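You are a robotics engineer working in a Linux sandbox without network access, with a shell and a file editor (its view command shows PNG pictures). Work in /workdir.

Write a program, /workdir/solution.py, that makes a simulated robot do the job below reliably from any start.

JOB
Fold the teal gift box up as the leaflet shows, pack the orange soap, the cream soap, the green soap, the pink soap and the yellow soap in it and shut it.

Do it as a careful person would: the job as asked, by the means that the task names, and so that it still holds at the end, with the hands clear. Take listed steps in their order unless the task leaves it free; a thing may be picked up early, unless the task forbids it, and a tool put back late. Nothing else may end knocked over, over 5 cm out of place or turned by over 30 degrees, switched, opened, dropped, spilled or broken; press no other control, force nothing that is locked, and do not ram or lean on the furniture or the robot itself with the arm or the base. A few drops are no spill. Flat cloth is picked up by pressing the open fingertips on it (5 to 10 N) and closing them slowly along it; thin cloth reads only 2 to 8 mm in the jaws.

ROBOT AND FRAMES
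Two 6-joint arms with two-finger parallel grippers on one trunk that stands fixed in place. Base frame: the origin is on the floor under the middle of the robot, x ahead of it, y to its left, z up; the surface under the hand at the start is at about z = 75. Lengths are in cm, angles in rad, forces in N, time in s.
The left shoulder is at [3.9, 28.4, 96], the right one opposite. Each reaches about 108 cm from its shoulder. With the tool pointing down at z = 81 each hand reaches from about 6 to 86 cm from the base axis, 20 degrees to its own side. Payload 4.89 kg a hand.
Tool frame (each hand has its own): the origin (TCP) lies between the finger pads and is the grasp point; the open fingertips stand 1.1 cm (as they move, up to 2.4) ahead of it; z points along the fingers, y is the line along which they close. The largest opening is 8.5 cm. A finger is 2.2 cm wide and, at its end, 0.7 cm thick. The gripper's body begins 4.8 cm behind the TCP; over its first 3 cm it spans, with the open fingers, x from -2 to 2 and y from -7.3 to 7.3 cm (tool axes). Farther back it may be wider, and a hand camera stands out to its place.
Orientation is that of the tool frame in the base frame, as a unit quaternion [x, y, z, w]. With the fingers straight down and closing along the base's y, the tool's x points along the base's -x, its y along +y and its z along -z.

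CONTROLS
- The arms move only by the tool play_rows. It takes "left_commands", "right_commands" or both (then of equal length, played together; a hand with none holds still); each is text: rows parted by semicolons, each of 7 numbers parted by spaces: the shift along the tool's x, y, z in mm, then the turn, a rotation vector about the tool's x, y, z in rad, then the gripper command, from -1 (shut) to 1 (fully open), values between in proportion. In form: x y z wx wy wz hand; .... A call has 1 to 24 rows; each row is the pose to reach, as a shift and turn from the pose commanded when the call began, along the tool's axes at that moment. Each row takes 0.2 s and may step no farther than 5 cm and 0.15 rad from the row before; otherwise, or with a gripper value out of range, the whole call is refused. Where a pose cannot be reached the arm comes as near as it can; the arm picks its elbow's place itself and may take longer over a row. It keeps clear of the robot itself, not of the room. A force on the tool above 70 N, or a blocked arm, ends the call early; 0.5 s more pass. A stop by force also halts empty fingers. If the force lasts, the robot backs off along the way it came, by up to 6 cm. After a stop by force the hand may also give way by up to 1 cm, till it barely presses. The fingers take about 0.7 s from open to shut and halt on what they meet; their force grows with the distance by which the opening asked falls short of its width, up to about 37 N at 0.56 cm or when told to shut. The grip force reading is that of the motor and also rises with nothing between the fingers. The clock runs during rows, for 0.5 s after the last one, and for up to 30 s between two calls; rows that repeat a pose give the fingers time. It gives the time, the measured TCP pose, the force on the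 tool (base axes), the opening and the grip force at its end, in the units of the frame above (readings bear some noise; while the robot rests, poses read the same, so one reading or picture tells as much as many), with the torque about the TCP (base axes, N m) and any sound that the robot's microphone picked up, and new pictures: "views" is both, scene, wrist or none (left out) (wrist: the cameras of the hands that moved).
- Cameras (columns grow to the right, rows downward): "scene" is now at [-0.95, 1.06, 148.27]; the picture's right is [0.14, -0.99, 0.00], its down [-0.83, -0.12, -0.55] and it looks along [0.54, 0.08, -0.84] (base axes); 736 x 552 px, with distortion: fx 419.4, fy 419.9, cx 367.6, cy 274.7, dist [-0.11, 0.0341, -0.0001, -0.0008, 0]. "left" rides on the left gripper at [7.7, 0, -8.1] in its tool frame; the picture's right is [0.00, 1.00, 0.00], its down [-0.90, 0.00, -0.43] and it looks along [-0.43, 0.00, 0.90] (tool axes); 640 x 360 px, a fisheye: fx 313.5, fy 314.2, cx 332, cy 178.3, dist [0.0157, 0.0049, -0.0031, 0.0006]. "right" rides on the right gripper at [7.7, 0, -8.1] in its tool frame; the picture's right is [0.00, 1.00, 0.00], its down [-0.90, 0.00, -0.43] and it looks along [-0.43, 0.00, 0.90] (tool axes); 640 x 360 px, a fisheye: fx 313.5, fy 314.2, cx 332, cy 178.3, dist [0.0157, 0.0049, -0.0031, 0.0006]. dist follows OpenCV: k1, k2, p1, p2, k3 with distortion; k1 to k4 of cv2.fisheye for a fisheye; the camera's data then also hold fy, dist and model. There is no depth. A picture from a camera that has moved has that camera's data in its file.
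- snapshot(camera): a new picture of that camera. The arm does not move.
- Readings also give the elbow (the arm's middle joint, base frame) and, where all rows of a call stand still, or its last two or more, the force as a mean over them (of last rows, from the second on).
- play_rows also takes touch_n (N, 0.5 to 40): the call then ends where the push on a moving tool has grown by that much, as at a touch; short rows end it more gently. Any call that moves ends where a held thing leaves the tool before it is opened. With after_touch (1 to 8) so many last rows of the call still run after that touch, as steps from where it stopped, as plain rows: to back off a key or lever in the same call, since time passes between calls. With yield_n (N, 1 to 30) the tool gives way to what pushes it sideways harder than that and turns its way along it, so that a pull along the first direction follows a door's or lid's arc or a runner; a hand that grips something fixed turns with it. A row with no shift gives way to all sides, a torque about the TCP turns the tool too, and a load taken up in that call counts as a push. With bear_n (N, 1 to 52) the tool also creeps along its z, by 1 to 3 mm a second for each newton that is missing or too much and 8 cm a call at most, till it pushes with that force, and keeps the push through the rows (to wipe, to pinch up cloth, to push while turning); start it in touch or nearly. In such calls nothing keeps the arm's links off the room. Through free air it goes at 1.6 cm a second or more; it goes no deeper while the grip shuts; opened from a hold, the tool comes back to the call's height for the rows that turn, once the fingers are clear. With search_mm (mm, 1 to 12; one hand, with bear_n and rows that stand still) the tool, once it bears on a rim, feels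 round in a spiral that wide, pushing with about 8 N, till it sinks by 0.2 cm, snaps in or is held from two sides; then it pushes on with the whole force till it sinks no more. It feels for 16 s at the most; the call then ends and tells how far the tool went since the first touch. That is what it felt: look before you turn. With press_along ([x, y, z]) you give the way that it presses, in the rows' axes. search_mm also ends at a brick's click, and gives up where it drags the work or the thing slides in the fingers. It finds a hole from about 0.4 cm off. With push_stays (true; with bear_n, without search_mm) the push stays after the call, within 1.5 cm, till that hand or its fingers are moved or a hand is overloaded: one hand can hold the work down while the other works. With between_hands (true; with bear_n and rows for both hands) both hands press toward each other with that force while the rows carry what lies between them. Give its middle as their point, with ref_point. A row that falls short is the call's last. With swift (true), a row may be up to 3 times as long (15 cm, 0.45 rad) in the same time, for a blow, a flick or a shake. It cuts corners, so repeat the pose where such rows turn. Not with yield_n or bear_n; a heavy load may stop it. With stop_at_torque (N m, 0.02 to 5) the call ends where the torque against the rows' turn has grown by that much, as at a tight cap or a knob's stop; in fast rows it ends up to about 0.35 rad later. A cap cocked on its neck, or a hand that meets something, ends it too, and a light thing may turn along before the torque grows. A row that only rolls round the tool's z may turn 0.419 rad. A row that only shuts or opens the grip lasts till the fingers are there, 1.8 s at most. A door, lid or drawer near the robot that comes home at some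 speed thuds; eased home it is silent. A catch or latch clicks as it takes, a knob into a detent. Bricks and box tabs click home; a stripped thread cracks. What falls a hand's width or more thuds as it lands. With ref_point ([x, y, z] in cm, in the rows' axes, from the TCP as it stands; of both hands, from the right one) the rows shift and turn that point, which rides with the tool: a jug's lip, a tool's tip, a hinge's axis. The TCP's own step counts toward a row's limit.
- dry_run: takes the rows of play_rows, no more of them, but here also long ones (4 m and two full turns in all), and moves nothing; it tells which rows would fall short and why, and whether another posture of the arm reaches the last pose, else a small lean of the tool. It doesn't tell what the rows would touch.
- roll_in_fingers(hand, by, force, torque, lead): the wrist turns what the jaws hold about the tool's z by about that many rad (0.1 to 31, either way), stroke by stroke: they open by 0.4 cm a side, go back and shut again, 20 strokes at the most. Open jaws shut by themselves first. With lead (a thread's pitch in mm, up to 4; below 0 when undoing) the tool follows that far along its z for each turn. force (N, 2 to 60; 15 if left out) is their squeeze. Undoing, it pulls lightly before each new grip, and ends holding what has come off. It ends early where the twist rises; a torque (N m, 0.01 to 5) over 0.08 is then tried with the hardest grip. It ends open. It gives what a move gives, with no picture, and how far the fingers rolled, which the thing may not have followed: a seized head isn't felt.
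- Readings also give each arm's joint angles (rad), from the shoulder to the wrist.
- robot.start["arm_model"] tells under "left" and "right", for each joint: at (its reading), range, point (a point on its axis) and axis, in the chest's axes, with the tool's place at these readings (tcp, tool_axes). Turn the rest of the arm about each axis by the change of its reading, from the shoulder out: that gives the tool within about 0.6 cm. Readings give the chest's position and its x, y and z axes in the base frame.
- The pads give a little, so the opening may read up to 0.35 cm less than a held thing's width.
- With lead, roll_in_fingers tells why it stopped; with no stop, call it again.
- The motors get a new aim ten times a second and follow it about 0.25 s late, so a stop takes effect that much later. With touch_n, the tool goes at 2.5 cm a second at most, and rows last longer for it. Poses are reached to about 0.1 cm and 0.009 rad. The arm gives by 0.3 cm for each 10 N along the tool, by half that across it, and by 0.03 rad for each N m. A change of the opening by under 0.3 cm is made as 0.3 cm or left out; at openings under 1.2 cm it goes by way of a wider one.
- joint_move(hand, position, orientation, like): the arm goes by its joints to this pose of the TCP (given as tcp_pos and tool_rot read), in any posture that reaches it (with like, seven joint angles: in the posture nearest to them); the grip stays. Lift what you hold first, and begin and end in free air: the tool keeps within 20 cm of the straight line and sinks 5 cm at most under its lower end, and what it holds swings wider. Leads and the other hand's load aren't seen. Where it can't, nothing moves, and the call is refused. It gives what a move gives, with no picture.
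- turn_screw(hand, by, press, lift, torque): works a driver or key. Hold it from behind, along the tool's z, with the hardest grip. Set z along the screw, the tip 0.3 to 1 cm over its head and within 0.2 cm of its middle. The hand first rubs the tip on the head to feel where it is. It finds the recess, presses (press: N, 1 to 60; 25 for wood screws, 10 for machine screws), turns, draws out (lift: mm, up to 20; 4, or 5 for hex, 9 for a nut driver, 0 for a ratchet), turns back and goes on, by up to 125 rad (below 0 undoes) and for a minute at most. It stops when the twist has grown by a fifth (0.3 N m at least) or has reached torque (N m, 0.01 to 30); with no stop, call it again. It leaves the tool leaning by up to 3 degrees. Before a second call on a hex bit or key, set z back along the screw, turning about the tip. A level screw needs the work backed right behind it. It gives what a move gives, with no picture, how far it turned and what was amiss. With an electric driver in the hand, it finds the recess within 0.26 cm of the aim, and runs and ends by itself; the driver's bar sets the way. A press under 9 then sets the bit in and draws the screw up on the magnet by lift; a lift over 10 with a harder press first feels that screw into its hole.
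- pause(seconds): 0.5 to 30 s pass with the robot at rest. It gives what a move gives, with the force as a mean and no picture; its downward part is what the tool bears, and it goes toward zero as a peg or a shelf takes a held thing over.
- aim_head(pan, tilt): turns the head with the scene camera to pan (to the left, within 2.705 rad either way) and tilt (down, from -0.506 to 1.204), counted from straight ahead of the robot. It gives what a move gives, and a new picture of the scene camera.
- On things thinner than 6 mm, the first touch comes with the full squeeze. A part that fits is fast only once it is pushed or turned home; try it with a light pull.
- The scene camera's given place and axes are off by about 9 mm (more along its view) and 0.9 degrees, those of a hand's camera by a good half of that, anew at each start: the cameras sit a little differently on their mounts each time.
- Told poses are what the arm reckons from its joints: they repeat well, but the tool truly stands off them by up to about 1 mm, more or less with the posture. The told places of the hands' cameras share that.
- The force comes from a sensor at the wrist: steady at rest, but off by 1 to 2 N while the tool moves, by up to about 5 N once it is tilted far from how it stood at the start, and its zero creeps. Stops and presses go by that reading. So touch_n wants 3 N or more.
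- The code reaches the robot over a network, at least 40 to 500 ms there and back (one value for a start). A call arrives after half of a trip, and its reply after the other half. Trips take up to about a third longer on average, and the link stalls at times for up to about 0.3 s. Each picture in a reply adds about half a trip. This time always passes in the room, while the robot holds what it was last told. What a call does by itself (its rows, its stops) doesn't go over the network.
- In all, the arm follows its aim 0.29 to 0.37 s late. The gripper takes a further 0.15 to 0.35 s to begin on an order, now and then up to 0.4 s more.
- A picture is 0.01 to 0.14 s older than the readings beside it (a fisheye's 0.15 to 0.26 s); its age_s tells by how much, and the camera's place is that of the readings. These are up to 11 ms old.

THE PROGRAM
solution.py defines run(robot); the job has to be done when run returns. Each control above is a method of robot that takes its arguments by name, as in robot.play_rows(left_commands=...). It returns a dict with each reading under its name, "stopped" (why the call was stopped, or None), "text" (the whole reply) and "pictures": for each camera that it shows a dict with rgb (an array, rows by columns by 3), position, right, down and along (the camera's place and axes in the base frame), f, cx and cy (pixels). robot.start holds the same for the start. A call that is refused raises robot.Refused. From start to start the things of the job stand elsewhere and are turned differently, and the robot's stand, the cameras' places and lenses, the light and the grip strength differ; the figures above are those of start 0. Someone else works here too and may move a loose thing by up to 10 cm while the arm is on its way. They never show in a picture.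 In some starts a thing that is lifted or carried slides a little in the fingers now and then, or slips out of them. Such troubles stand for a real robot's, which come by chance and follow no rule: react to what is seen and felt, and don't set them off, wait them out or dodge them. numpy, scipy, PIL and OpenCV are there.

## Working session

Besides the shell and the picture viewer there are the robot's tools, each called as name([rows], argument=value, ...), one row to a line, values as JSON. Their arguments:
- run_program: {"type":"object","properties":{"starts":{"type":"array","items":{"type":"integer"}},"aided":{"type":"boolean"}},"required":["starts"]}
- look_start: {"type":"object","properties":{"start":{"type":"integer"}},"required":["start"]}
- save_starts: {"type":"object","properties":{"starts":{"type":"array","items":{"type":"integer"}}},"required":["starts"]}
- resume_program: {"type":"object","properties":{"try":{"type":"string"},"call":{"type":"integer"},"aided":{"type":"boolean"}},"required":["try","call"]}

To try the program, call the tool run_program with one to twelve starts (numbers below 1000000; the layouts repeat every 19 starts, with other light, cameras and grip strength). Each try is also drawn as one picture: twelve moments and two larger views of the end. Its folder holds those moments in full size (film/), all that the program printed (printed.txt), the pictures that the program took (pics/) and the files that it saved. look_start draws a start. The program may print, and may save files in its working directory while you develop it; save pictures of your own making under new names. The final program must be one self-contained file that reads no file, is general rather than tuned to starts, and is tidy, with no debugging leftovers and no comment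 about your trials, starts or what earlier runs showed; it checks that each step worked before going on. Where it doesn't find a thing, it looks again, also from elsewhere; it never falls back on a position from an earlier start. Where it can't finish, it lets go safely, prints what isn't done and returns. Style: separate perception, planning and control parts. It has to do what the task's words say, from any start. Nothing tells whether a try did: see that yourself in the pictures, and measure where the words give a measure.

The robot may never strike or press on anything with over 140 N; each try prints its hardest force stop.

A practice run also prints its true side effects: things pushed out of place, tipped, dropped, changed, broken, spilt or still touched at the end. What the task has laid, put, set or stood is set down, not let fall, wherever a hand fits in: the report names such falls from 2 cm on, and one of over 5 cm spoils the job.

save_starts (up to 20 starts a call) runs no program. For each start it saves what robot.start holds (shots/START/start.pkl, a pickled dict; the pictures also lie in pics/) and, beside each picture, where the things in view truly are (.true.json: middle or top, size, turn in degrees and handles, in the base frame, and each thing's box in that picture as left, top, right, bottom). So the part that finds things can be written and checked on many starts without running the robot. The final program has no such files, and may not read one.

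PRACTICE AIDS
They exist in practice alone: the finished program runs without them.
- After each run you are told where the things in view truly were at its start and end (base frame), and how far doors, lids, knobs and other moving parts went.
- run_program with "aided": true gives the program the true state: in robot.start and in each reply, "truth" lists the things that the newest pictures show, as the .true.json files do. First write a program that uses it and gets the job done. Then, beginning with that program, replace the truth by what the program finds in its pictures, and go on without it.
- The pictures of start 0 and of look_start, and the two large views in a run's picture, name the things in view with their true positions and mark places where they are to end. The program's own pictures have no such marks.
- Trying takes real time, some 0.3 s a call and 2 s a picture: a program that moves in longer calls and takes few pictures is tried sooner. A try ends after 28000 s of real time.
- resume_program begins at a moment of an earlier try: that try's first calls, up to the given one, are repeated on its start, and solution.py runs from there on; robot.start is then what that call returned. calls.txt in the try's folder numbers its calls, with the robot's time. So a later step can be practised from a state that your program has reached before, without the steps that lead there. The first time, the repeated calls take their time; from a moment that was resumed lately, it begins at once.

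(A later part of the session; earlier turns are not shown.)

```bash
cd /workdir; cat src/c_things.py
```

```text
# ---- the soaps ----------------------------------------------------------------------------------------

Soap = namedtuple('Soap', 'place size misfit')

# A soap's length, width and height as it lies on each of its faces.
STANCES = (SOAP, SOAP[[0, 2, 1]], SOAP[[1, 2, 0]])

# Ranges of log(red / green) and log(blue / green), in the order of packing.
SOAP_COLOURS = {
    'orange': ((0.4, 1.4), (-3.0, -0.45)),
    'cream': ((-0.02, 0.15), (-0.32, -0.09)),
    'green': ((-1.4, -0.22), (-3.0, -0.42)),
    'pink': ((0.28, 1.2), (-0.1, 0.45)),
    'yellow': ((0.03, 0.38), (-3.5, -0.95)),
}


def cuboid_edges():
    """Points on the edges of a unit cube that stands on the origin, with the two faces that meet there."""
    points, faces = [], []
    for a, b, c in ((U, V, Z), (V, Z, U), (Z, U, V)):
        for i in (-1, 1):
            for j in (-1, 1):
                for k in np.linspace(-0.36, 0.36, 7):
                    points.append((i * a + j * b + Z) / 2 + k * c)
                    faces.append((i * a, j * b))
    return np.array(points), np.array(faces)


CUBE_POINTS, CUBE_FACES = cuboid_edges()


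def fit_soap(view, blob, middle, size, z, slack):
    """Fit the outline of a block of the given size, resting at about height z, to a blob of the picture."""
    depth = cv2.GaussianBlur(signed_distance(blob), (0, 0), 1.0)
    dark = morph(view.light < 0.25 * np.median(view.light[blob]) + 16, cv2.MORPH_OPEN, 7)
    clear = 1 - morph(dark, cv2.MORPH_DILATE, 9).astype(np.float32)
    scale = view.data['f'] / np.linalg.norm(middle - view.origin)

    def outline(state):
        sight = Place(*state[:4]).local(view.origin) - CUBE_POINTS * size
        return np.prod(np.einsum('nij,nj->ni', CUBE_FACES, sight), axis=1) < 0

    def misfit(state, chosen):
        pixels = view.project(Place(*state[:4]).points(CUBE_POINTS[chosen] * size))
        return (sample(depth, pixels) - state[4]) / scale, sample(clear, pixels) * view.shows(pixels)

    best = None
    for yaw in (0, 45, 90, 135):
        state = np.array([middle[0], middle[1], yaw, z, 0.0])
        spread = np.array([2.0, 2.0, 30.0, slack, 1.0])
        for tolerance in (1.0, 1.0, 0.6, 0.6, 0.4, 0.3, 0.2, 0.2, 0.2):
            chosen = outline(state)
            miss, seen = misfit(state, chosen)
            slopes = np.column_stack([(misfit(state + d, chosen)[0] - miss) / 0.02 for d in np.diag(spread * 0.02)])
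            weight = 30 * seen / (1 + (miss / tolerance) ** 2) ** 2
            pull = np.array([0, 0, 0, state[3] - z, state[4]]) / spread
            state = state - spread * np.linalg.solve(slopes.T @ (slopes * weight[:, None]) + np.eye(5),
                                                     slopes.T @ (miss * weight) + pull)
        miss, seen = misfit(state, outline(state))
        cost = np.sum(seen * np.minimum(abs(miss), 0.6)) / max(seen.sum(), 1)
        if seen.mean() > 0.45 and (best is None or cost < best.misfit):
            best = Soap(Place(*state[:4]), size, cost)
    return best


def find_soap(view, colour, z, sizes=(SOAP,), slack=0.4):
    """All blocks of that colour in the view, the best fitting first."""
    (red_low, red_high), (blue_low, blue_high) = SOAP_COLOURS[colour]
    mask = (view.red > red_low) & (view.red < red_high) & (view.blue > blue_low) & (view.blue < blue_high)
    if colour == 'cream':
        mask &= view.light > 0.62 * np.median(view.light[view.wood]) if view.wood.any() else view.light > 70
    grain = 5 if view.camera == 'scene' else 7
    mask = morph(mask, cv2.MORPH_OPEN, grain if colour == 'cream' else 3)
    labels, _ = ndimage.label(morph(mask, cv2.MORPH_CLOSE, grain))
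    cells = Grid.points(z + SOAP[2] / 2)
    covers = ndimage.map_coordinates(labels, np.moveaxis(view.project(cells)[..., ::-1], -1, 0), order=0)
    shares = np.bincount(covers.ravel()) * Grid.CELL ** 2 / (SOAP[0] * SOAP[1])
    fits = [fit_soap(view, convex(labels == label), cells[covers == label].mean(axis=0), size, z, slack)
            for label in np.flatnonzero((shares > 0.35) & (shares < 2.4)) for size in sizes]
    return sorted((fit for fit in fits if fit and fit.misfit < 0.3), key=lambda fit: fit.misfit)


def find_soaps(view, z):
    """The five soaps as one group: of each colour the block that is nearest to the others."""
    found = {colour: find_soap(view, colour, z, slack=0.05) for colour in SOAP_COLOURS}
    firsts = [fits[0].place.origin for fits in found.values() if fits]
    if not firsts:
        return {}
    middle = np.median(firsts, axis=0)
    nearest = {colour: min(fits, key=lambda fit: np.linalg.norm(fit.place.origin - middle))
               for colour, fits in found.items() if fits}
    return {colour: fit for colour, fit in nearest.items() if np.linalg.norm(fit.place.origin - middle) < 30}


# ---- the table ----------------------------------------------------------------------------------------

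class Table:
    """Where the table's top is, and how far each point is from the low and the tall things on it."""
    LOW, TALL = 3.0, 27.0

    def __init__(self, view, blank, soaps, arms):
        """`arms` are the balls that cover the robot's own arms, which hide a part of the table."""
        cells = Grid.points(blank.z)
        pixels = view.project(cells)
        local = blank.local(cells).reshape(-1, 3)
        under = np.any([inside(panel.outline, local, -1.0) for panel in PANELS.values()], axis=0)
        under = under.reshape(cells.shape[:2])
        wood = morph(sample(view.wood.astype(np.float32), pixels) > 0.4, cv2.MORPH_OPEN, 5)
        labels, _ = ndimage.label(morph(wood | under, cv2.MORPH_CLOSE, 5))
        bare = labels == np.bincount(labels[under]).argmax()
        light = sample(view.light, pixels)
        lit = light > 0.68 * np.median(light[bare & wood & ~under])
        labels, _ = ndimage.label(morph(bare & wood & lit, cv2.MORPH_OPEN, 7))
        top = convex(np.isin(labels, np.flatnonzero(np.bincount(labels.ravel()) * Grid.CELL ** 2 > 150)[1:]))
        rays = unit(cells - view.origin)
        hidden = ~view.shows(pixels)
        for centre, radius in arms:
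            hidden |= np.linalg.norm(np.cross(rays, centre - view.origin), axis=-1) < radius + 2.5
        before = np.cumsum(top, axis=0) == 0
        before[np.flatnonzero(top.any(axis=1))[0] + round(4 / Grid.CELL):, ~top.any(axis=0)] = False
        taken = ~(bare | before | hidden | morph(~top, cv2.MORPH_DILATE, 5) & morph(before, cv2.MORPH_DILATE, 9))
        (x, y), (length, width), yaw = cv2.minAreaRect(np.float32([soap.place.origin[:2] for soap in soaps]))
        board = np.all(abs(Place(x, y, yaw, 0).local(cells)[..., :2]) < (length / 2 + 7.5, width / 2 + 7.5), axis=-1)
        self.z = blank.z
        self.low = signed_distance(morph(taken & board, cv2.MORPH_DILATE, 3)) * Grid.CELL
        self.tall = signed_distance(morph(taken & ~board, cv2.MORPH_OPEN, 9)) * Grid.CELL
        self.edge = signed_distance(~top) * Grid.CELL - 0.5

    def clearance(self, points):
        x, y, height = points[..., 0], points[..., 1], points[..., 2] - self.z
        gaps = []
        for image, top in ((self.low, self.LOW), (self.tall, self.TALL)):
            aside, above = Grid.read(image, x, y), height - top
            gaps.append(np.where(above > 0, np.hypot(np.maximum(aside, 0), above), np.maximum(aside, above)))
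        return np.minimum(*gaps)

    def support(self, points):
        return Grid.read(self.edge, points[..., 0], points[..., 1])


class Eyes:
    """Takes pictures and keeps track of the box."""

    def __init__(self, robot):
        self.robot = robot
        self.mounts = {camera: np.zeros(6) for camera in ('scene', 'left', 'right')}
        self.place, self.angles, self.locked = None, dict(FLAT), {}

    def lock(self, angles):
        self.angles, self.locked = {**self.angles, **angles}, angles

    def view(self, camera):
        """A new picture.  Pictures are older than their readings, so the arms get time to settle first."""
        time.sleep(0.45)
        return View(camera, self.robot.snapshot(camera=camera)['pictures'][camera], self.mounts[camera])

    def find_blank(self):
        for pan, tilt in ((0.2, 1.0), (0.6, 1.0), (-0.3, 1.0), (0.2, 0.7), (1.0, 0.9), (-0.8, 0.9)):
            self.robot.aim_head(pan=pan, tilt=tilt)
            view = self.view('scene')
            place = search_box(view, TABLE_HEIGHT, FLAT)
            if place:
                self.place = fit_box([view], place, FLAT, (2, 1, 0.5)).place
                return
        raise Failure('the flat box is not in sight')

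    def calibrate(self, views):
        """Learn how the cameras sit on their mounts from views of the flat blank; False if they disagree."""
        cameras = sorted({view.camera for view in views})
        start = fit_box([view for view in views if view.camera != 'scene'], self.place, FLAT, (3, 2)).place
        seen = fit_box(views, start, FLAT, (2.5, 2, 1.5, 1, 0.6, 0.4, 0.25, 0.25), calibrate=cameras)
        self.place = seen.place
        return all(fit_box([view], seen.place, FLAT, (0.25,)).place.apart(seen.place) < 0.5 for view in views)

    def look(self, cameras, *scans, reach=1.0):
        """Update the box's place and angles.  Each scan names creases and the range to try for them."""
        views = [self.view(camera) for camera in cameras]
        seen = self.follow(views, self.place, scans, reach)
        if seen.support < 0.3:
            scene = self.view('scene')
            place = search_box(scene, self.place.z, seen.angles)
            if place:
                seen = max(seen, self.follow(views + [scene], place, scans, 2.5), key=lambda s: s.support)
        if seen.support < 0.2:
            raise Failure('lost sight of the box')
        self.place, self.angles = seen.place, seen.angles
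        return seen

    def follow(self, views, place, scans, reach):
        angles = self.angles
        if scans or reach > 1:
            place = fit_box(views, place, angles, (reach, 0.7 * reach, 0.5), slack=0.5, locked=self.locked).place
        for *names, low, high in scans:
            angles = scan_angle(views, place, angles, names, low, high)
        return fit_box(views, place, angles, (0.4, 0.25) if scans or reach > 1 else (1.0, 0.5, 0.25), locked=self.locked)
```

```bash
cd /workdir; cat src/d_planning.py
```

```text
# ======================================================================================================
# Planning: paths of the hands, all in the box frame
# ======================================================================================================

FINGER_WIDTH, FINGER_THICKNESS = 2.2, 0.7
WALL = 4.85


def fingertip_lead(gap):
    """How far the fingertips stand ahead of the TCP."""
    return math.sqrt(5.75 ** 2 - (3.7 - (8.5 - gap) / 2) ** 2) - 3.34


def tip_pose(tip, x, z=-Z, gap=0.0):
    """The middle between the fingertips is at `tip`; x and z are the tool's axes."""
    z = unit(z)
    x = unit(x - np.dot(x, z) * z)
    return Pose(np.asarray(tip, float) - z * fingertip_lead(gap), np.column_stack([x, np.cross(z, x), z]), gap)


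def pad_pose(tip, out, x, lean, gap):
    """The end of the pad on the side `out` is at `tip`, and the hand leans to that side."""
    pose = tip_pose(tip, x, -Z * cos(lean) - out * sin(lean), gap)
    return shifted(pose, -pose.R[:, 1] * np.sign(pose.R[:, 1] @ out) * gap / 2)


def shifted(pose, by):
    return pose._replace(p=pose.p + by)


def resting(side, v=0.0, height=14.0):
    """Beside the box and above it, with the camera looking along it."""
    return tip_pose((side * 14, v, height), -V, gap=4.5)


def holding(u, v, away, lean, height):
    """Shut fingers over a point of the card, leaning away from the work."""
    away = unit(away)
    return tip_pose((u, v, height + FINGER_WIDTH / 2 * sin(lean)), away, -Z * cos(lean) - away * sin(lean))


class Crease:
    """A crease of a panel that lies flat, worked with the outer pad of a half open hand."""

    def __init__(self, hinge, out, x, length):
        self.hinge, self.out, self.x, self.length = np.array([*hinge, HALF]), out, x, length

    def point(self, angle, radius):
        """On the panel's outer face."""
        along, outer = self.out * cos(angle) + Z * sin(angle), self.out * sin(angle) - Z * cos(angle)
        return self.hinge + along * radius + outer * HALF

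    def at_edge(self, angle, away, height):
        return pad_pose(self.point(angle, self.length + away) + Z * (height + 0.07), self.out, self.x, 6, 4.5)

    def at_face(self, angle, radius=None):
        radius = radius or self.length - 0.9
        return pad_pose(self.point(angle, radius), self.out, self.x, np.interp(angle, [90, 150], [25, 0]), 3.2)

    def wedge(self, height=0.4, depth=0.7):
        """The pad slips under the lifted edge."""
        return [pad_pose(self.hinge + self.out * (self.length + away) + Z * (z - HALF), self.out, self.x, 25, 3.2)
                for away, z in ((1.2, 1.2), (0.6, height), (-depth, height))]

    def arc(self, start, end, radius=None):
        return [self.at_face(a, radius) for a in np.linspace(start, end, max(2, round(abs(end - start) / 10) + 1))]


SIDES = {s: Crease((s * 10.65, 0), s * U, -V, 4.8) for s in HANDS}
WINGS = {s: Crease((s * 10.2, 22.3), s * U, -V, 3.85) for s in HANDS}
FLAPS = {s: Crease((s, 28.3), V, s * U, 3.9) for s in HANDS}
INNER_WALL = Crease((0, -13.25), -V, U, 4.9)
FRONT = Crease((0, -8.15), -V, U, 10.0)
BACKS = {s: Crease((s, 8.15), V, s * U, 24.05) for s in HANDS}


def at_ear(side, end, angle):
    """Shut fingers against the outer face of an ear that is turned in by the angle."""
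    along = end * V * cos(angle) - side * U * sin(angle)
    outer = end * V * sin(angle) + side * U * cos(angle)
    tip = np.array([side * 10.65, end * 7.85, np.interp(angle, [0, 110], [0.7, 2.2])]) + 4.0 * along
    tip += outer * (HALF + FINGER_WIDTH / 2 * abs(outer[0]) + 0.75 * abs(outer[1]))
    return tip_pose(tip, side * U, -Z - side * U * np.interp(angle, [0, 90], [0.14, 0]))


def on_side_wall(side, height, gap):
    return tip_pose((side * 10.65, 0, height), -V, gap=gap)


def knuckle(v, z, lean):
    """The inner corner of the shut fingertips is at v, z in front of the box."""
    return shifted(pad_pose((0, v, z), -V, U, lean, 0.0), 0.72 * (-V * cos(lean) - Z * sin(lean)))


def raising_front():
    return [knuckle(-8.3 - 7.6 * cos(a), HALF + 7.6 * sin(a), 25) for a in np.linspace(20, 88, 10)]


def rolling_front():
    """Push the inner wall over the ears, and open the hand astride the wall."""
    def over(angle, radius):
        return -8.0 + radius * sin(angle) - 0.3 * cos(angle), 5.0 + radius * cos(angle) + 0.3 * sin(angle)

    path = [knuckle(*over(a, np.interp(a, [0, 50], [2.9, 4.0])), np.interp(a, [0, 75], [25, 11]))
            for a in np.linspace(10, 75, 8)]
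    path += [path[-1]] * 3
    for gap in np.linspace(0.6, 4.8, 8):
        path += [pad_pose((0, *over(75, 3.5)), V, U, -11, gap)] * 2
    return path + [path[-1]] * 3


def catching_front(angle):
    """Raise a front wall that stands at the angle with its inner wall bent already, with the hand astride both."""
    def outside(angle, radius, lean, gap):
        return pad_pose(FRONT.point(angle, radius), -V, U, lean, gap)

    first = outside(angle - 5, 6.0, 25, 8.0)
    path = [shifted(first, Z * 9), first] + [outside(a, 4.1, 25, 8.0) for a in np.linspace(angle + 8, 90, 8)]
    return path + [outside(90, 4.1, 25, 4.5)] * 6 + [outside(90, 4.1, 11, 4.3)]


def drawing_down():
    """Astride the front wall, draw the inner wall down."""
    path = []
    for a in (90, 105, 120, 135, 150):
        v, z = -7.5 + 3.3 * sin(a) - HALF * cos(a), 4.95 + 3.3 * cos(a) + HALF * sin(a)
        gap = v + 8.3 + np.interp(a, [90, 135, 180], [0.4, 0, -0.3])
        path += [pad_pose((0, v, z), V, U, -np.interp(a, [90, 150], [11, 0]), gap)] * 6
    return path


def astride_front(v, z, gap):
    return tip_pose((0, v, z), U, gap=gap)


def pinching_front():
    steps = ((-7.0, 1.4, 2.6), (-7.0, 0.6, 2.6), (-7.3, 0.6, 2.0), (-7.5, 0.7, 1.6), (-7.7, 0.9, 1.2),
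             (-7.8, 1.1, 0.8), (-7.8, 1.1, 0.0))
    return [astride_front(*step) for step in steps for _ in range(6)]


def on_wall_top(height):
    return holding(-7.5, -7.6, -U, 20, height)


def behind(side, v, z, lean, deeper=0.0):
    """The side of the shut fingers faces the lid's outside, with their end at v, z."""
    along, across = -Z * cos(lean) - V * sin(lean), V * cos(lean) - Z * sin(lean)
    twist = 25 if side < 0 else 0
    tip = np.array([side * 3, v, z]) + across * (FINGER_WIDTH / 2 * cos(twist) + FINGER_THICKNESS * sin(twist))
    return tip_pose(tip + along * deeper, across * cos(twist) + side * U * sin(twist), along)


def behind_back(side, angle, radius, lean, deeper=0.0):
    return behind(side, *BACKS[side].point(angle, radius)[1:], lean, deeper)


def tilting_lid(side, start, end):
    """Raise the back wall by the lid, and bend the lid forward till it points at the angle `end`."""
    low = [behind_back(side, a, np.interp(a, [45, 85], [20.2, 16]), 20, np.interp(a, [3, 11, 45, 70], [0.6, 2.5, 2.5, 0]))
           for a in np.linspace(start, 85, 16)]
    return low + [behind(side, 8.15 + 10 * cos(a) + HALF * sin(a), 5 + 10 * sin(a) - HALF * cos(a),
                         np.interp(a, [90, 130], [20, 15])) for a in np.linspace(95, end, 4)]


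def on_front_wall(side, v, z):
    """Half open fingers that stand on the front wall: they hold the tray and guide the flap."""
    return tip_pose((side * 3, v, z), -V, -Z * cos(8) + V * sin(8), 5.0)


BESIDE_LID = tip_pose((-16, 11, 24), -V, gap=4.5)


def at_corner(side, tilt, fold, away=0.0, higher=0.0):
    """One finger behind the lid, which points at the angle `tilt`, the other behind the wing, turned by `fold`."""
    gap, reach = 4.5, 2.7
    wall = min(90, 47 + (tilt - 55) * 0.85)
    hinge = np.array([0, 8.15 + WALL * cos(wall), HALF + WALL * sin(wall)])
    along, inner = V * cos(tilt) + Z * sin(tilt), Z * cos(tilt) - V * sin(tilt)
    wing, wing_outer = side * U * cos(fold) + inner * sin(fold), side * U * sin(fold) - inner * cos(fold)
    on_wing = hinge + along * np.interp(tilt, [55, 90], [13.5, 12.5]) + side * U * 10.2 + wing * reach
    on_lid = on_wing - (inner * reach + along * np.interp(tilt, [90, 155], [0, 2.2])) * sin(fold)
    on_lid = on_lid - side * U * math.sqrt(gap ** 2 - np.sum((on_lid - on_wing) ** 2))
    y = unit(on_wing - on_lid)
    z = -Z - side * U * 0.2 - V * np.interp(tilt, [55, 85, 110], [0.62, 0.3, 0.1])
    z = unit(z - (z @ y) * y)
    x = np.cross(y, z) * np.sign(np.cross(y, z) @ (side * U + V))

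    def foremost(finger, direction):
        return max((finger * y * (gap / 2 + t) + x * k * FINGER_WIDTH / 2) @ direction
                   for t in (0, FINGER_THICKNESS) for k in (-1, 1))

    tip = (on_lid + on_wing) / 2 + x * FINGER_WIDTH / 2
    tip = tip + inner * (inner @ (on_lid - tip) - HALF - away - foremost(-1, inner))
    if fold > 30:
        tip = tip + side * U * (wing_outer @ (on_wing - tip) + HALF + foremost(1, -wing_outer)) / max(sin(fold), 0.7)
    return tip_pose(tip + Z * higher, -x, z, gap)


# ======================================================================================================
# Planning: taking and placing the soaps
# ======================================================================================================

# Where the soaps go in the box; the fingers always close along U there.
SPOTS = [Place(u, v, yaw, CARD) for u, v, yaw in (
    (-6.1, 3.4, -90), (0, 3.4, -90), (-3.9, -3.0, 0), (6.1, 3.4, -90), (3.9, -3.0, 0))]
TRAY_WALLS = [((s * 10.65, 0), (1.5, 16.3)) for s in HANDS] + [((0, -7.8), (21.3, 2.0))]


class Grip:
    """A way to take a soap from above; `heading` is the direction of the tool's x in the soap's frame."""

    def __init__(self, soap, heading):
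        self.soap, self.heading = soap, heading
        self.width = soap.size[1 if heading % 180 == 0 else 0]
        self.depth = max(0.5, soap.size[2] - 2.4)

    def pose(self, higher=0.0, wider=0.0):
        pose = tip_pose((0, 0, self.depth + higher), turn(Z, self.heading) @ U, gap=self.width + max(wider, 0))
        return self.soap.place.pose(pose)._replace(gap=self.width + wider)

    def room(self, blocks):
        """How far the half open fingertips stay from the blocks, each a place and a size."""
        tips = [(x, s * (self.width / 2 + y), 0) for x in (-1.1, 0, 1.1) for y in (0.8, 1.8) for s in (-1, 1)]
        tips = self.soap.place.points(np.array(tips) @ turn(Z, self.heading).T)
        return min((np.max(abs(place.local(tips)[:, :2]) - np.array(size[:2]) / 2, axis=1).min() for place, size in blocks),
                   default=np.inf)


def choose_grip(soap, spots, blocks, arm, table):
    """The grip with room for the fingers, the hand and the arm, and the first free spot that suits it."""
    def merit(option):
        grip, rank = option
        pose = grip.pose(wider=1.6)
        above = min(table.clearance(centre) - radius for centre, radius in arm.balls(*pose)[2:] if radius > 2)
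        return (min(grip.room(blocks), 0.6) + min(arm.leeway(pose.p, pose.R), 1) + 0.3 * min(above, 1)
                - 0.05 * rank - 0.001 * abs(arm.roll(pose.p, pose.R)))

    grip, rank = max(((Grip(soap, side - spot.yaw), rank) for rank, spot in enumerate(spots) for side in (-90, 90)),
                     key=merit)
    return grip, spots[rank]


# ======================================================================================================
# Planning: where the box has to lie for each stage, and how it gets there
# ======================================================================================================

# The poses that the hands take, the points that need the table under them, and poses that are taken together.
Stage = namedtuple('Stage', 'poses footing pairs', defaults=((),))

FOOTING = [(u, v, 0) for u in (-7, 7) for v in (-6, 6)]


def slide_stage(s):
    return Stage([(s, on_side_wall(s, 3.0, 2.0)), (s, on_side_wall(s, 11.0, 2.0))], FOOTING)


def side_stage(s):
    poses = [(s, pose) for pose in (resting(s), SIDES[s].at_edge(0, 0.9, 0), *SIDES[s].wedge())]
    return Stage(poses + [(-s, holding(-3 * s, 0, -s * U, 20, 0))], [(s * 17, 0, 0), *FOOTING])


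def ear_stage(s):
    poses = [(s, at_ear(s, end, angle)) for end in (-1, 1) for angle in (-40, 20, 60)]
    return Stage(poses + [(s, resting(s)), (-s, holding(-3 * s, 0, -s * U, 20, 0))], FOOTING)


def wing_stage(s):
    poses = [(s, pose) for pose in (resting(s, 22), WINGS[s].at_edge(0, 0.9, 0), *WINGS[s].wedge())]
    return Stage(poses + [(-s, holding(-3 * s, 22, -s * U, 20, 0))], [(s * 16, 22, 0), *FOOTING])


def back_stage(s):
    poses = [(s, pose) for pose in (FLAPS[s].at_edge(0, 0.9, 0), FLAPS[s].wedge()[0], BACKS[s].at_face(40, 22.8),
                                    behind(s, 31, 12, 20), *tilting_lid(s, 8, 112)[::6], holding(s * 3, 22, s * U, 20, 0))]
    poses += [(-s, pose) for pose in (holding(-1.5 * s, 1.5, (-s, -0.2, 0), 24, 0), holding(-2 * s, 19, -s * U - V, 25, 0),
                                      on_front_wall(-s, -7.9, 5), resting(-s, -2))]
    together = {s: tilting_lid(s, 8, 112)[0], -s: on_front_wall(-s, -7.9, 5)}
    return Stage(poses, [(3 * s, 34, 0), *FOOTING], [together])


FRONT_STAGE = Stage([(1, INNER_WALL.at_edge(0, 0.9, 0)), (1, FRONT.wedge()[0]), (1, knuckle(-20, 4, 25)),
                     (-1, holding(-3, 3, V - U, 20, 0)), (-1, on_wall_top(4))], [(-1, -20, 0), (1, -20, 0)],
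                    [{1: knuckle(-20, 4, 25), -1: holding(-3, 3, V - U, 20, 0)}])
SHUT_STAGE = Stage([(1, at_corner(1, 55, 0, 5, 1)), (-1, at_corner(-1, 90, 0, 3, 5)), (-1, at_corner(-1, 90, 0)),
                    (-1, BESIDE_LID),
                    *[(s, at_corner(s, 155, 95)) for s in HANDS], (-1, on_front_wall(-1, -12, 6)), (-1, resting(-1, -4)),
                    (1, tip_pose((16, 18, 0), -V, gap=4.5)), (1, tip_pose((11, -3, 0), -V, gap=4.5))],
                   [(u, -12, 0) for u in (-11, 11)])


class Arm:
    """The reach of one arm and the room that it takes up."""

    def __init__(self, model, chest):
        point, axis = np.array(model['point']), np.array(model['axis'])
        normal, tool_z = axis[1], np.array(model['tool_axes'])[2]

        def in_plane(v):
            return np.linalg.norm(v - normal * (v @ normal))

        wrist = point[6] + tool_z * ((point[5] - point[6]) @ tool_z)
        self.base = point[0] + chest
        self.upper, self.fore = in_plane(point[3] - point[1]), in_plane(point[4] - point[3])
        self.link, self.hand = in_plane(wrist - point[4]), np.linalg.norm(model['tcp'] - wrist)
        self.offset = (wrist - point[0]) @ normal * np.sign(np.cross(wrist - point[0], normal)[2])

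    def joints(self, p, R):
        """The wrist's middle, the joint before it and the normal of the arm's plane."""
        wrist = p - self.hand * R[..., 2]
        dx, dy = np.moveaxis((wrist - self.base)[..., :2], -1, 0)
        azimuth = np.arctan2(dy, dx) - np.arcsin(np.clip(self.offset / np.hypot(dx, dy), -1, 1))
        normal = np.stack([-np.sin(azimuth), np.cos(azimuth), np.zeros_like(azimuth)], axis=-1)
        return wrist, wrist - self.link * unit(np.cross(R[..., 2], normal)), normal

    def roll(self, p, R):
        wrist, joint, _ = self.joints(p, R)
        return np.degrees(np.arctan2(*[np.sum((joint - wrist) * R[..., k], axis=-1) for k in (1, 0)]))

    def leeway(self, p, R):
        """How far a pose is within the arm's limits, roughly in cm."""
        wrist, joint, _ = self.joints(p, R)
        stretch = np.sqrt(np.maximum(np.sum((joint - self.base) ** 2, axis=-1) - self.offset ** 2, 0))
        over_trunk = np.maximum(wrist[..., 2] - self.base[2] - 7, 0) / 2
        return np.min([self.upper + self.fore - 1 - stretch, (172 - abs(self.roll(p, R))) / 3,
                       np.linalg.norm((wrist - self.base)[..., :2], axis=-1) - 27 + over_trunk,
                       wrist[..., 0] - self.base[0] - 9.5 + over_trunk], axis=0)

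    def within(self, pose):
        """The pose, moved toward the middle of the arm's reach if it lies outside."""
        radial = (pose.p - self.base) * (1, 1, 0)
        inward = unit(radial) * np.sign(52 - np.linalg.norm(radial))
        options = (shifted(pose, inward * k) for k in np.arange(0, 15, 0.5))
        return next((option for option in options if self.leeway(option.p, option.R) > -0.5), pose)

    def balls(self, p, R, gap):
        """Centres and radii of balls that cover the hand and the wrist."""
        wrist, joint, normal = self.joints(p, R)
        parts = [((0, s * y, z), radius) for s in (-1, 1)
                 for y, z, radius in ((gap / 2, 1.3, 1.2), (gap / 2 + 0.8, -2.0, 1.5), (gap / 4 + 3.2, -6.0, 2.2))]
        parts += [((0, 0, -10), 4.5), ((7.7, 0, -9), 3.0), ((0, 0, -17), 5.0)]
        return [(p + R @ centre, radius) for centre, radius in parts] + [
            (wrist, 6.0), (joint, 6.0), (joint - self.offset * normal, 6.0)]

    def limbs(self, p, R):
        """Points along the upper arm and the forearm."""
        _, joint, normal = self.joints(p, R)
        aside = self.offset * normal
        span = joint - aside - self.base
        length = np.minimum(np.linalg.norm(span, axis=-1, keepdims=True), self.upper + self.fore)
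        along = (self.upper ** 2 - self.fore ** 2 + length ** 2) / (2 * length)
        elbow = unit(span) * along + np.cross(unit(span), normal) * np.sqrt(np.maximum(self.upper ** 2 - along ** 2, 0))
        return [self.base + point for k in np.linspace(0, 1, 9) for point in (aside + elbow * k, elbow + (span - elbow) * k)]

    def whole(self, pose):
        """Balls that cover the whole arm."""
        return self.balls(*pose) + [(centre, 7.0) for centre in (self.base, *self.limbs(pose.p, pose.R))]


class Layout:
    """Chooses places on the table for the box, folded by the given angles, and ways to slide it there."""
    XS, YS, YAWS = np.arange(24, 66, 1.5), np.arange(-15, 52, 1.5), np.arange(-180, 180, 5.0)
    AMPLE, ENOUGH = 3.0, 1.5

    def __init__(self, table, arms, angles):
        self.table, self.arms, self.angles = table, arms, angles
        self.outer = COARSE_RIM.cut | (COARSE_RIM.owner == 0)
        self.nodes = np.stack(np.meshgrid(self.XS, self.YS, self.YAWS, indexing='ij'), axis=-1).reshape(-1, 3)

    def frames(self, nodes):
        R = Rotation.from_rotvec(np.radians(nodes[:, 2:]) * Z).as_matrix()
        return np.column_stack([nodes[:, :2], np.full(len(nodes), self.table.z)]), R

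    def spread(self, nodes, points):
        origin, R = self.frames(nodes)
        return origin[:, None] + np.asarray(points, float) @ R.transpose(0, 2, 1)

    def card_margin(self, nodes):
        return self.table.clearance(self.spread(nodes, COARSE_RIM.folded(self.angles)[0][self.outer])).min(axis=1)

    def margin(self, nodes, stage):
        """The least room, in cm, that each of these places leaves for the stage."""
        origin, R = self.frames(nodes)
        margins = [self.card_margin(nodes) + 0.5, self.table.support(self.spread(nodes, stage.footing)).min(axis=1)]
        for side, pose in stage.poses:
            p, tool = origin + R @ pose.p, R @ pose.R
            margins.append(self.arms[side].leeway(p, tool))
            margins += [self.table.clearance(c) - radius for c, radius in self.arms[side].balls(p, tool, pose.gap)]
        for pair in stage.pairs:
            poses = {s: (origin + R @ pose.p, R @ pose.R) for s, pose in pair.items()}
            margins += [np.linalg.norm(a - b, axis=1) - 10.5 for s in HANDS
                        for a in self.arms[s].limbs(*poses[s]) for b in self.arms[-s].joints(*poses[-s])[:2]]
        return np.min(margins, axis=0)

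    def square(self):
        """The places at which the box faces the robot, more or less."""
        return self.nodes[abs(wrap(self.nodes[:, 2] + 90)) <= 20]

    def margin_at(self, place, stage):
        return self.margin(np.array([[place.x, place.y, place.yaw]]), stage)[0]

    def best_place(self, stages, now):
        """The place for the first of the stages, with an eye on the later ones; `now` if that will do."""
        nodes = self.square()
        margin = self.margin(nodes, stages[0])
        if self.margin_at(now, stages[0]) >= min(self.ENOUGH, margin.max() - 0.7) and abs(wrap(now.yaw + 90)) < 23:
            return now
        fair = margin >= min(self.ENOUGH + 0.7, margin.max())
        nodes, margin = nodes[fair], margin[fair]
        merit = np.minimum(margin, self.AMPLE) - 0.03 * abs(nodes[:, 2] + 90)
        merit -= 0.02 * np.hypot(nodes[:, 0] - now.x, nodes[:, 1] - now.y)
        still = np.ones(len(nodes), bool)
        for stage in stages[1:]:
            still &= self.margin(nodes, stage) > self.ENOUGH + 0.3
            merit += 0.7 * still
        return Place(*nodes[np.argmax(merit)], now.z)

    def first_fold(self, now):
        """The side to fold first, and the nearest place for that which needs no turn of the flat blank."""
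        shifts = np.array([(x, y, 0) for x in range(-14, 15) for y in range(-14, 15)], float)
        nodes, way = shifts + (now.x, now.y, now.yaw), np.linalg.norm(shifts, axis=1)
        passable = self.card_margin(nodes - shifts / 2) >= min(0.5, self.card_margin(nodes[way == 0])[0])
        merits = {s: np.minimum(self.margin(nodes, side_stage(s)), 1.0 + (way > 0)) - 0.06 * way - 1.4 * (way > 0)
                  - 100 * ~passable for s in HANDS}
        side = max(HANDS, key=lambda s: merits[s].max() + 0.01 * s)
        return side, Place(*nodes[np.argmax(merits[side])], now.z)

    def carrier(self, sides, start, goal):
        """Of the side walls that stand, the one at which a hand has most room to slide the box."""
        return max(sides, key=lambda s: min(self.margin_at(start, slide_stage(s)), self.margin_at(goal, slide_stage(s)),
                                            self.AMPLE) + 0.1 * s)

    def way(self, start, goal, side):
        """Places through which the box, gripped by a side wall, can slide from start to goal."""
        shape = (len(self.XS), len(self.YS), len(self.YAWS))
        room = self.margin(self.nodes, slide_stage(side))
        toll = 1 + 4 * np.maximum(self.AMPLE - room, 0) ** 2 + 300 * np.maximum(0.5 - room, 0)
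        index = np.arange(len(self.nodes)).reshape(shape)
        rows, columns, costs = [], [], []
        for step in np.array(list(np.ndindex(3, 3, 3)))[14:] - 1:
            other = np.roll(index, -step, axis=(0, 1, 2)).ravel()
            near = np.hypot(*(self.nodes[other, :2] - self.nodes[:, :2]).T) < 3
            rows.append(index.ravel()[near])
            columns.append(other[near])
            costs.append(np.linalg.norm(step) * (toll + toll[other])[near])
        graph = sparse.csr_matrix((np.concatenate(costs), (np.concatenate(rows), np.concatenate(columns))),
                                  shape=(index.size, index.size))
        first, last = (np.argmin(np.hypot(*(self.nodes[:, :2] - (p.x, p.y)).T) + abs(wrap(self.nodes[:, 2] - p.yaw)))
                       for p in (start, goal))
        _, previous = dijkstra(graph, directed=False, indices=last, return_predecessors=True)
        chain = [first]
        while chain[-1] != last:
            chain.append(previous[chain[-1]])
        path = np.vstack([(start.x, start.y, start.yaw), self.nodes[chain[1:-1]], (goal.x, goal.y, goal.yaw)])
        path[:, 2] = np.degrees(np.unwrap(np.radians(path[:, 2])))
        path[1:-1] = (path[:-2] + path[1:-1] + path[2:]) / 3
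        return [Place(*node, start.z) for node in path]
```

```bash
cd /workdir; cat src/e_control.py; sed -n 1,300p src/f_job.py
```

```text
# ======================================================================================================
# Control
# ======================================================================================================

class Stopped(Failure):
    """A move was ended by a touch, by a force, or by the loss of what the hand held."""


class OutOfReach(Failure):
    """A move ended short of its goal."""


class Hands:
    """Moves the two hands along poses in the base frame.  A side is -1 (left) or 1 (right)."""
    ROWS = 24

    def __init__(self, robot):
        self.robot, self.reply, self.heard = robot, robot.start, ''
        chest = np.array(robot.start['chest position'])
        self.arms = {s: Arm(robot.start['arm_model'][name], chest) for s, name in HANDS.items()}
        self.aim = {s: self.measured(s) for s in HANDS}
        self.zero = {s: np.zeros(3) for s in HANDS}

    def reading(self, side, name):
        return np.array(self.reply[f'{HANDS[side]}_{name}'], float)

    def measured(self, side):
        return Pose(self.reading(side, 'tcp_pos'), Rotation.from_quat(self.reading(side, 'tool_rot')).as_matrix(),
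                    min(8.5, float(self.reading(side, 'opening'))))

    def force(self, side):
        return self.reading(side, 'ft_force') - self.zero[side]

    def astray(self, side):
        """How far the hand is from where it was sent, in cm; a turn counts as 10 cm for each rad."""
        now, aim = self.measured(side), self.aim[side]
        return max(np.linalg.norm(now.p - aim.p), 10 * Rotation.from_matrix(now.R.T @ aim.R).magnitude())

    def tare(self, side):
        """In free air: take the force as zero, and the hand to be where it reads."""
        self.zero[side] = self.reading(side, 'ft_force')
        if self.astray(side) > 0.15:
            self.resync(side)

    def resync(self, side):
        self.aim[side] = self.measured(side)._replace(gap=self.aim[side].gap)

    def take(self, reply):
        self.reply = reply
        self.heard += str(reply.get('heard') or '')

    def wait(self, seconds):
        self.take(self.robot.pause(seconds=seconds))

    def rows(self, side, poses):
        p, R, _ = self.aim[side]
        return ';'.join('%.2f %.2f %.2f %.5f %.5f %.5f %.4f' % (
            *((pose.p - p) @ R * 10), *Rotation.from_matrix(R.T @ pose.R).as_rotvec(),
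            np.clip(pose.gap / 4.25 - 1, -1, 1)) for pose in poses)

    def play(self, paths, touch=None):
        """Play paths of equal length, one row a pose."""
        options = {'touch_n': touch} if touch else {}
        for first in range(0, len(next(iter(paths.values()))), self.ROWS):
            parts = {s: path[first:first + self.ROWS] for s, path in paths.items()}
            commands = {HANDS[s] + '_commands': self.rows(s, part) for s, part in parts.items()}
            try:
                self.take(self.robot.play_rows(**commands, **options))
            except self.robot.Refused as refusal:
                raise Failure(f'a move was refused: {refusal}') from refusal
            self.aim.update({s: part[-1] for s, part in parts.items()})
            short = any('out of reach' in key for key in self.reply) and max(map(self.astray, paths)) > 0.4
            if self.reply['stopped'] or short:
                for side in paths:
                    self.resync(side)
                raise Stopped(self.reply['stopped']) if self.reply['stopped'] else OutOfReach('a pose is out of reach')

    def follow(self, waypoints, step=4.0, touch=None):
        """Go straight from waypoint to waypoint, with both hands in step if both have waypoints."""
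        paths = {s: [self.aim[s]] for s in waypoints}
        for goals in zip(*waypoints.values()):
            legs = [(path[-1], goal) for path, goal in zip(paths.values(), goals)]
            turns = [Rotation.from_matrix(a.R.T @ b.R).as_rotvec() for a, b in legs]
            count = math.ceil(max(1, *[np.linalg.norm(b.p - a.p) / step for a, b in legs],
                                  *[np.linalg.norm(w) / 0.14 for w in turns]))
            for path, (a, b), w in zip(paths.values(), legs, turns):
                path += [Pose(a.p + (b.p - a.p) * k, a.R @ Rotation.from_rotvec(w * k).as_matrix(), b.gap)
                         for k in np.arange(1, count + 1) / count]
        self.play({s: path[1:] for s, path in paths.items()}, touch)

    def go(self, side, poses, step=4.0, touch=None):
        self.follow({side: poses}, step, touch)

    def touches(self, side, poses, force, step=0.5):
        """Go on till something is touched; False if nothing was."""
        try:
            self.go(side, poses, step, force)
        except Stopped:
            return True
        return False

    def travel(self, side, goal, height):
        """Rise to the height, cross over while turning the way that the wrist allows, and come down.

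        The hand ends as near to the goal as the arm reaches.
        """
        start, arm = self.aim[side], self.arms[side]
        goal = arm.within(goal)
        over = [shifted(pose, Z * max(0.0, height - pose.p[2])) for pose in (start, goal)]
        roll = arm.roll(goal.p, goal.R) - arm.roll(start.p, start.R)
        if abs(roll) > 120:
            over.insert(1, Pose((over[0].p + over[1].p) / 2, start.R @ turn(Z, -roll / 2), goal.gap))
        for _ in range(2):
            with suppress(OutOfReach):
                return self.go(side, [arm.within(pose) for pose in over] + [goal])
            over = over[-1:]

    def rise(self, side, height):
        self.travel(side, shifted(self.aim[side], Z * max(0.0, height - self.aim[side].p[2])), 0)

    def balls(self):
        return [ball for s, arm in self.arms.items() for ball in arm.whole(self.measured(s))]


# ======================================================================================================
# The job
# ======================================================================================================

BOTH = tuple(HANDS.values())


class Bench:
    """Skills for working on the box with two hands; poses are in the box frame."""
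    STIFFNESS = 22.0

    def __init__(self, robot):
        self.hands, self.eyes = Hands(robot), Eyes(robot)
        self.table, self.soaps = None, {}
        self.held = {}
        self.scans = ()

    def go(self, side, poses, step=4.0, touch=None):
        self.hands.go(side, [self.eyes.place.pose(pose) for pose in poses], step, touch)

    def travel(self, side, pose, height=14.0):
        self.held.pop(side, None)
        self.hands.travel(side, self.eyes.place.pose(pose), self.eyes.place.z + height)

    def pose(self, side):
        p, R, gap = self.hands.aim[side]
        return Pose(self.eyes.place.local(p), self.eyes.place.R.T @ R, gap)

    def force(self, side):
        return self.hands.force(side) @ self.eyes.place.R

    def angle(self, name):
        return self.eyes.angles[name]

    def assume(self, **angles):
        self.eyes.angles = {**self.eyes.angles, **{name.replace('_', ' '): a for name, a in angles.items()}}

    def unsettle(self, *scans):
        """Name the creases that are about to be worked, each with the range of angles that it may end in."""
        self.scans = scans

    def look(self, *sides, reach=1.0):
        """Update the box's place and the angles of the unsettled creases by the cameras of these hands."""
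        self.eyes.look([HANDS[side] for side in sides], *self.scans, reach=reach)
        self.scans = ()

    # ---- getting to know the place ----

    def park(self, side):
        """Draw back from under whatever may hang over the table, rise, and wait out of the head camera's way."""
        aim, pose = self.hands.aim[side], tip_pose((48, -side * 48, TABLE_HEIGHT + 36), -U, gap=4.5)
        if aim.p[0] > pose.p[0] + 4:
            self.hands.travel(side, shifted(aim, U * (pose.p[0] - aim.p[0])), TABLE_HEIGHT + 22)
        self.hands.travel(side, pose, pose.p[2])

    def feel_table(self):
        """The table's height, from a touch on the middle of the blank."""
        self.travel(-1, tip_pose((0, 4, 3), self.eyes.place.R.T @ -U), 30)
        if not self.hands.touches(-1, [self.eyes.place.pose(tip_pose((0, 4, -3), self.eyes.place.R.T @ -U))], 5):
            raise Failure('no table felt under the box')
        place = self.eyes.place
        self.eyes.place = Place(place.x, place.y, place.yaw, self.hands.aim[-1].p[2] - fingertip_lead(0) - CARD)

    def blank_views(self, side):
        middle, views = self.eyes.place.points((0, 4, 0)), []
        stations = ((-V * side, 7, 29), (-U, 8, 29), (-U, 8, 15), (V * side, 0, 15))
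        for x, back, height in stations[::side]:
            pose = tip_pose(middle + x * back + Z * height, x, gap=8.0)
            self.hands.travel(side, pose, self.eyes.place.z + (30 if side > 0 and not views else 0))
            views.append(self.eyes.view(HANDS[side]))
        self.park(side)
        return views

    def survey(self):
        for side in HANDS:
            self.park(side)
        self.eyes.find_blank()
        self.feel_table()
        views = self.blank_views(-1) + self.blank_views(1) + [self.eyes.view('scene')]
        if not self.eyes.calibrate(views):
            raise Failure('the cameras do not agree on the box')
        self.soaps = find_soaps(views[-1], self.eyes.place.z + BOARD_HEIGHT)
        if not self.soaps:
            raise Failure('no soap in sight')
        self.table = Table(views[-1], self.eyes.place, self.soaps.values(), self.hands.balls())

    # ---- moving the box ----

    @property
    def layout(self):
        return Layout(self.table, self.hands.arms, self.eyes.angles)

    def drag(self, goal):
        """Press on the flat blank and draw it along."""
        away = self.eyes.place.R.T @ -U
        self.travel(-1, holding(0, 5, away, 0, 14), 24)
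        self.go(-1, [holding(0, 5, away, 0, 1.2)] * 2)
        self.press(-1, holding(0, 5, away, 0, CARD - 1.1), None)
        shift = goal.origin - self.eyes.place.origin
        self.hands.go(-1, [shifted(self.hands.aim[-1], shift * 1.05 + unit(shift) * 0.5)] * 2, 0.6)
        self.eyes.place = goal
        self.hands.go(-1, [shifted(self.hands.aim[-1], Z * 2.5)], 0.6)
        self.travel(-1, tip_pose((0, 0, 18), away, gap=6.0))
        self.look(-1, reach=3.0)

    def make_room(self, *stages):
        """Slide the box, if need be, to where the hands have room for the first of the stages."""
        for _ in range(3):
            goal = self.layout.best_place(stages, self.eyes.place)
            if self.eyes.place.apart(goal) < 0.3:
                return
            walls = [s for s in HANDS if self.angle(HANDS[s] + ' side') > 60]
            self.slide(self.layout.carrier(walls, self.eyes.place, goal), goal)

    def slide(self, side, goal):
        """Grip a side wall and move the box by it."""
        self.clear_hand(-side)
        self.travel(side, on_side_wall(side, 11, 4.0))
        self.look(side)
        way = self.layout.way(self.eyes.place, goal, side)
        grip = on_side_wall(side, 2.0, 0.0)
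        self.go(side, [grip._replace(gap=4.0)], 1.5)
        self.go(side, [grip])
        if self.hands.measured(side).gap < 0.08:
            raise Failure('missed the side wall')
        self.hands.go(side, [place.pose(grip) for place in way[1:] + way[-1:]], 1.5)
        self.eyes.place = goal
        self.go(side, [grip._replace(gap=2.5)])
        self.travel(side, on_side_wall(side, 13, 2.5))
        self.look(side, reach=2.0)

    def clear_hand(self, side):
        """Let go and wait on the hand's own side, above everything that the box may sweep."""
        aim, place = self.hands.aim[side], self.eyes.place
        if side in self.held or np.linalg.norm((aim.p - place.origin)[:2]) < 24:
            self.held.pop(side, None)
            pose = tip_pose((40, np.clip(place.y - side * 29, -32, 54), place.z + 28), -U, gap=4.5)
            self.hands.travel(side, pose, place.z + 24)

    # ---- working the card ----

    def hold(self, side, u, v, away, lean=20, push=(0, 0, 0)):
        """Press the card on the table with shut fingers, and take up the arm's sideways give."""
        if self.held.get(side) == (u, v):
            return
        self.travel(side, holding(u, v, away, lean, 12))
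        self.go(side, [holding(u, v, away, lean, 1.2)] * 2)
        self.press(side, holding(u, v, away, lean, CARD - 1.4), push)
        self.held[side] = (u, v)

    def press(self, side, pose, push):
        self.hands.tare(side)
        self.go(side, [pose], 0.4)
        for _ in range(2):
            error = self.force(side) - Z * 33
            error[:2] = 0 if push is None else error[:2] - push[:2]
            error[2] *= abs(error[2]) > 5
            if np.linalg.norm(error) < 2.5:
                break
            pose = shifted(pose, np.clip(error / self.STIFFNESS, -0.6, 0.6))
            self.go(side, [pose] * 2)
        if self.force(side)[2] < 15:
            raise Failure('the holding hand does not press')

    def lift_edge(self, side, crease, force=15, end=46):
        """Push the pad against the cut edge of a flat panel and swing it up, so that it stays ajar."""
        self.travel(side, crease.at_edge(0, 0.9, 9), 9)
        self.go(side, [crease.at_edge(0, 0.9, 1)] + [crease.at_edge(0, 0.9, 0.4)] * 2)
        self.hands.tare(side)
        self.go(side, [crease.at_edge(0, 0.9, -0.15)] * 2, 0.3)
        level = -0.15 + np.clip((self.force(side)[2] - 3) / 25, -0.12, 0.4)
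        depth = force / self.STIFFNESS
        self.go(side, [crease.at_edge(0, away, level) for away in (0.9, 0, -depth, -depth)], 0.3)
        for _ in range(3):
            push = self.force(side) @ crease.out
            if abs(push - force - 1) < 3 or depth > 1.8:
                break
            depth += np.clip((force - push) / 20, -0.3, 0.5)
            self.go(side, [crease.at_edge(0, -depth, level)] * 2)
        step = math.degrees(0.3 / crease.length)
        self.go(side, [crease.at_edge(a, -depth, level) for a in (*np.arange(step, end, step), *np.linspace(end, end / 2, 4))]
                + [crease.at_edge(end / 2, 1.2, level)])

    def fold(self, side, scans, crease, rest, over, dwell, least):
        """Fold a panel beyond where it is to stay, as the card springs back, till it stays at `least`."""
        name = scans[0][0]
        for _ in range(3):
            if self.angle(name) >= least:
                return
            self.unsettle(*scans)
            if self.angle(name) < 14:
                self.lift_edge(side, crease)
            else:
                self.travel(side, shifted(crease.wedge()[0], Z * 7), 9)
            self.go(side, crease.wedge(), 0.7)
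            self.go(side, crease.arc(20, over), 1.0)
            self.hands.wait(dwell)
            self.go(side, crease.arc(over, min(70, least - 5)))
            self.travel(side, rest)
            self.look(side)
            if self.angle(name) > 25:
                over = min(165, over + 1.2 * (least + 4 - self.angle(name)))
        if self.angle(name) < least - 8:
            raise Failure(f'the {name} does not stay folded')

    def stand_on_wall(self, side):
        self.go(side, [on_front_wall(side, -7.9, 5.8)] * 2, 1.5)
        self.hands.tare(side)
        self.go(side, [on_front_wall(side, -7.9, 4.85)] * 2, 0.4)
        if self.force(side)[2] < 2:
            self.go(side, [on_front_wall(side, -7.9, 4.6)] * 2)
        if self.force(side)[2] < 2:
            raise Failure('the front wall is not felt')

    # ---- after a mishap ----

    def withdraw(self):
        """Let go of the card and lift the hands off it, the holding hand last."""
        for side in sorted(HANDS, key=lambda s: s in self.held):
            with suppress(Failure):
                aim = self.hands.aim[side]
                aim = aim._replace(gap=aim.gap if side in self.held else max(aim.gap, 2.0))
                self.hands.go(side, [aim] * 3 + [shifted(aim, -4 * aim.R[:, 2])], 1.0)
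            with suppress(Failure):
                self.hands.rise(side, TABLE_HEIGHT + 28)
        self.held = {}

    def persist(self, step, *args):
        """Do a step; where it fails, step back, look at the box afresh and try again."""
        for tries_left in (2, 1, 0):
            try:
                if tries_left < 2 and self.table:
                    for side in HANDS:
                        self.travel(side, resting(side, -2, 24), 28)
                    self.look(-1, 1, reach=3.0)
                return step(*args)
            except Failure as failure:
                self.withdraw()
                if not tries_left:
                    raise
                print('Trying again:', failure)


class Folder(Bench):
    """The leaflet's steps."""

    def hold_floor(self, side):
        """One hand holds the floor down; the other waits beside the box and looks."""
        self.travel(-side, resting(-side))
        self.hold(side, side * 3, 0, side * U, push=side * 5 * U)
        self.look(-side)

    def fold_sides(self):
        while flat := [s for s in HANDS if self.angle(HANDS[s] + ' side') < 70]:
            side = flat[0]
            if len(flat) == 1:
                self.make_room(side_stage(side), ear_stage(side), ear_stage(-side), FRONT_STAGE)
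            else:
                side = self.shift_blank()
            self.fold_side(side)

    def shift_blank(self):
        """Bring the flat blank to where one of its sides can be folded; gives that side."""
        for _ in range(4):
            side, goal = self.layout.first_fold(self.eyes.place)
            if self.eyes.place.apart(goal) < 0.3:
                break
            self.drag(goal)
        return side

    def fold_side(self, side):
        name = HANDS[side]
        self.hold_floor(-side)
        self.fold(side, [(name + ' side', 0, 115), (name + ' front ear', name + ' back ear', -44, -1)],
                  SIDES[side], resting(side), 154, 14, 80)

    def fold_ears(self):
        for side in sorted(HANDS, key=lambda s: s in self.held):
            ears = [(end, HANDS[side] + name, *rest) for end, name, *rest in (
                (-1, ' front ear', 155, 3, 71), (1, ' back ear', 157, 14, 86))]
            if any(self.angle(name) < least for _, name, _, _, least in ears):
                self.make_room(ear_stage(side), ear_stage(-side), FRONT_STAGE)
                self.hold_floor(-side)
                for ear in ears:
                    self.fold_ear(side, *ear)

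    def fold_ear(self, side, end, name, over, dwell, least):
        for _ in range(3):
            if self.angle(name) >= least:
                return
            start = self.angle(name) - 32
            self.unsettle((name, -44, 125))
            self.travel(side, shifted(at_ear(side, end, start), Z * 7), 10)
            self.go(side, [at_ear(side, end, start)], 2.0)
            self.go(side, [at_ear(side, end, a) for a in np.arange(over, start, -11)[::-1]])
            self.hands.wait(dwell)
            self.go(side, [at_ear(side, end, a) for a in np.linspace(over, over - 80, 6)])
            self.travel(side, tip_pose((side * 9, end * 7, 12), side * U, gap=4.5), 10)
```

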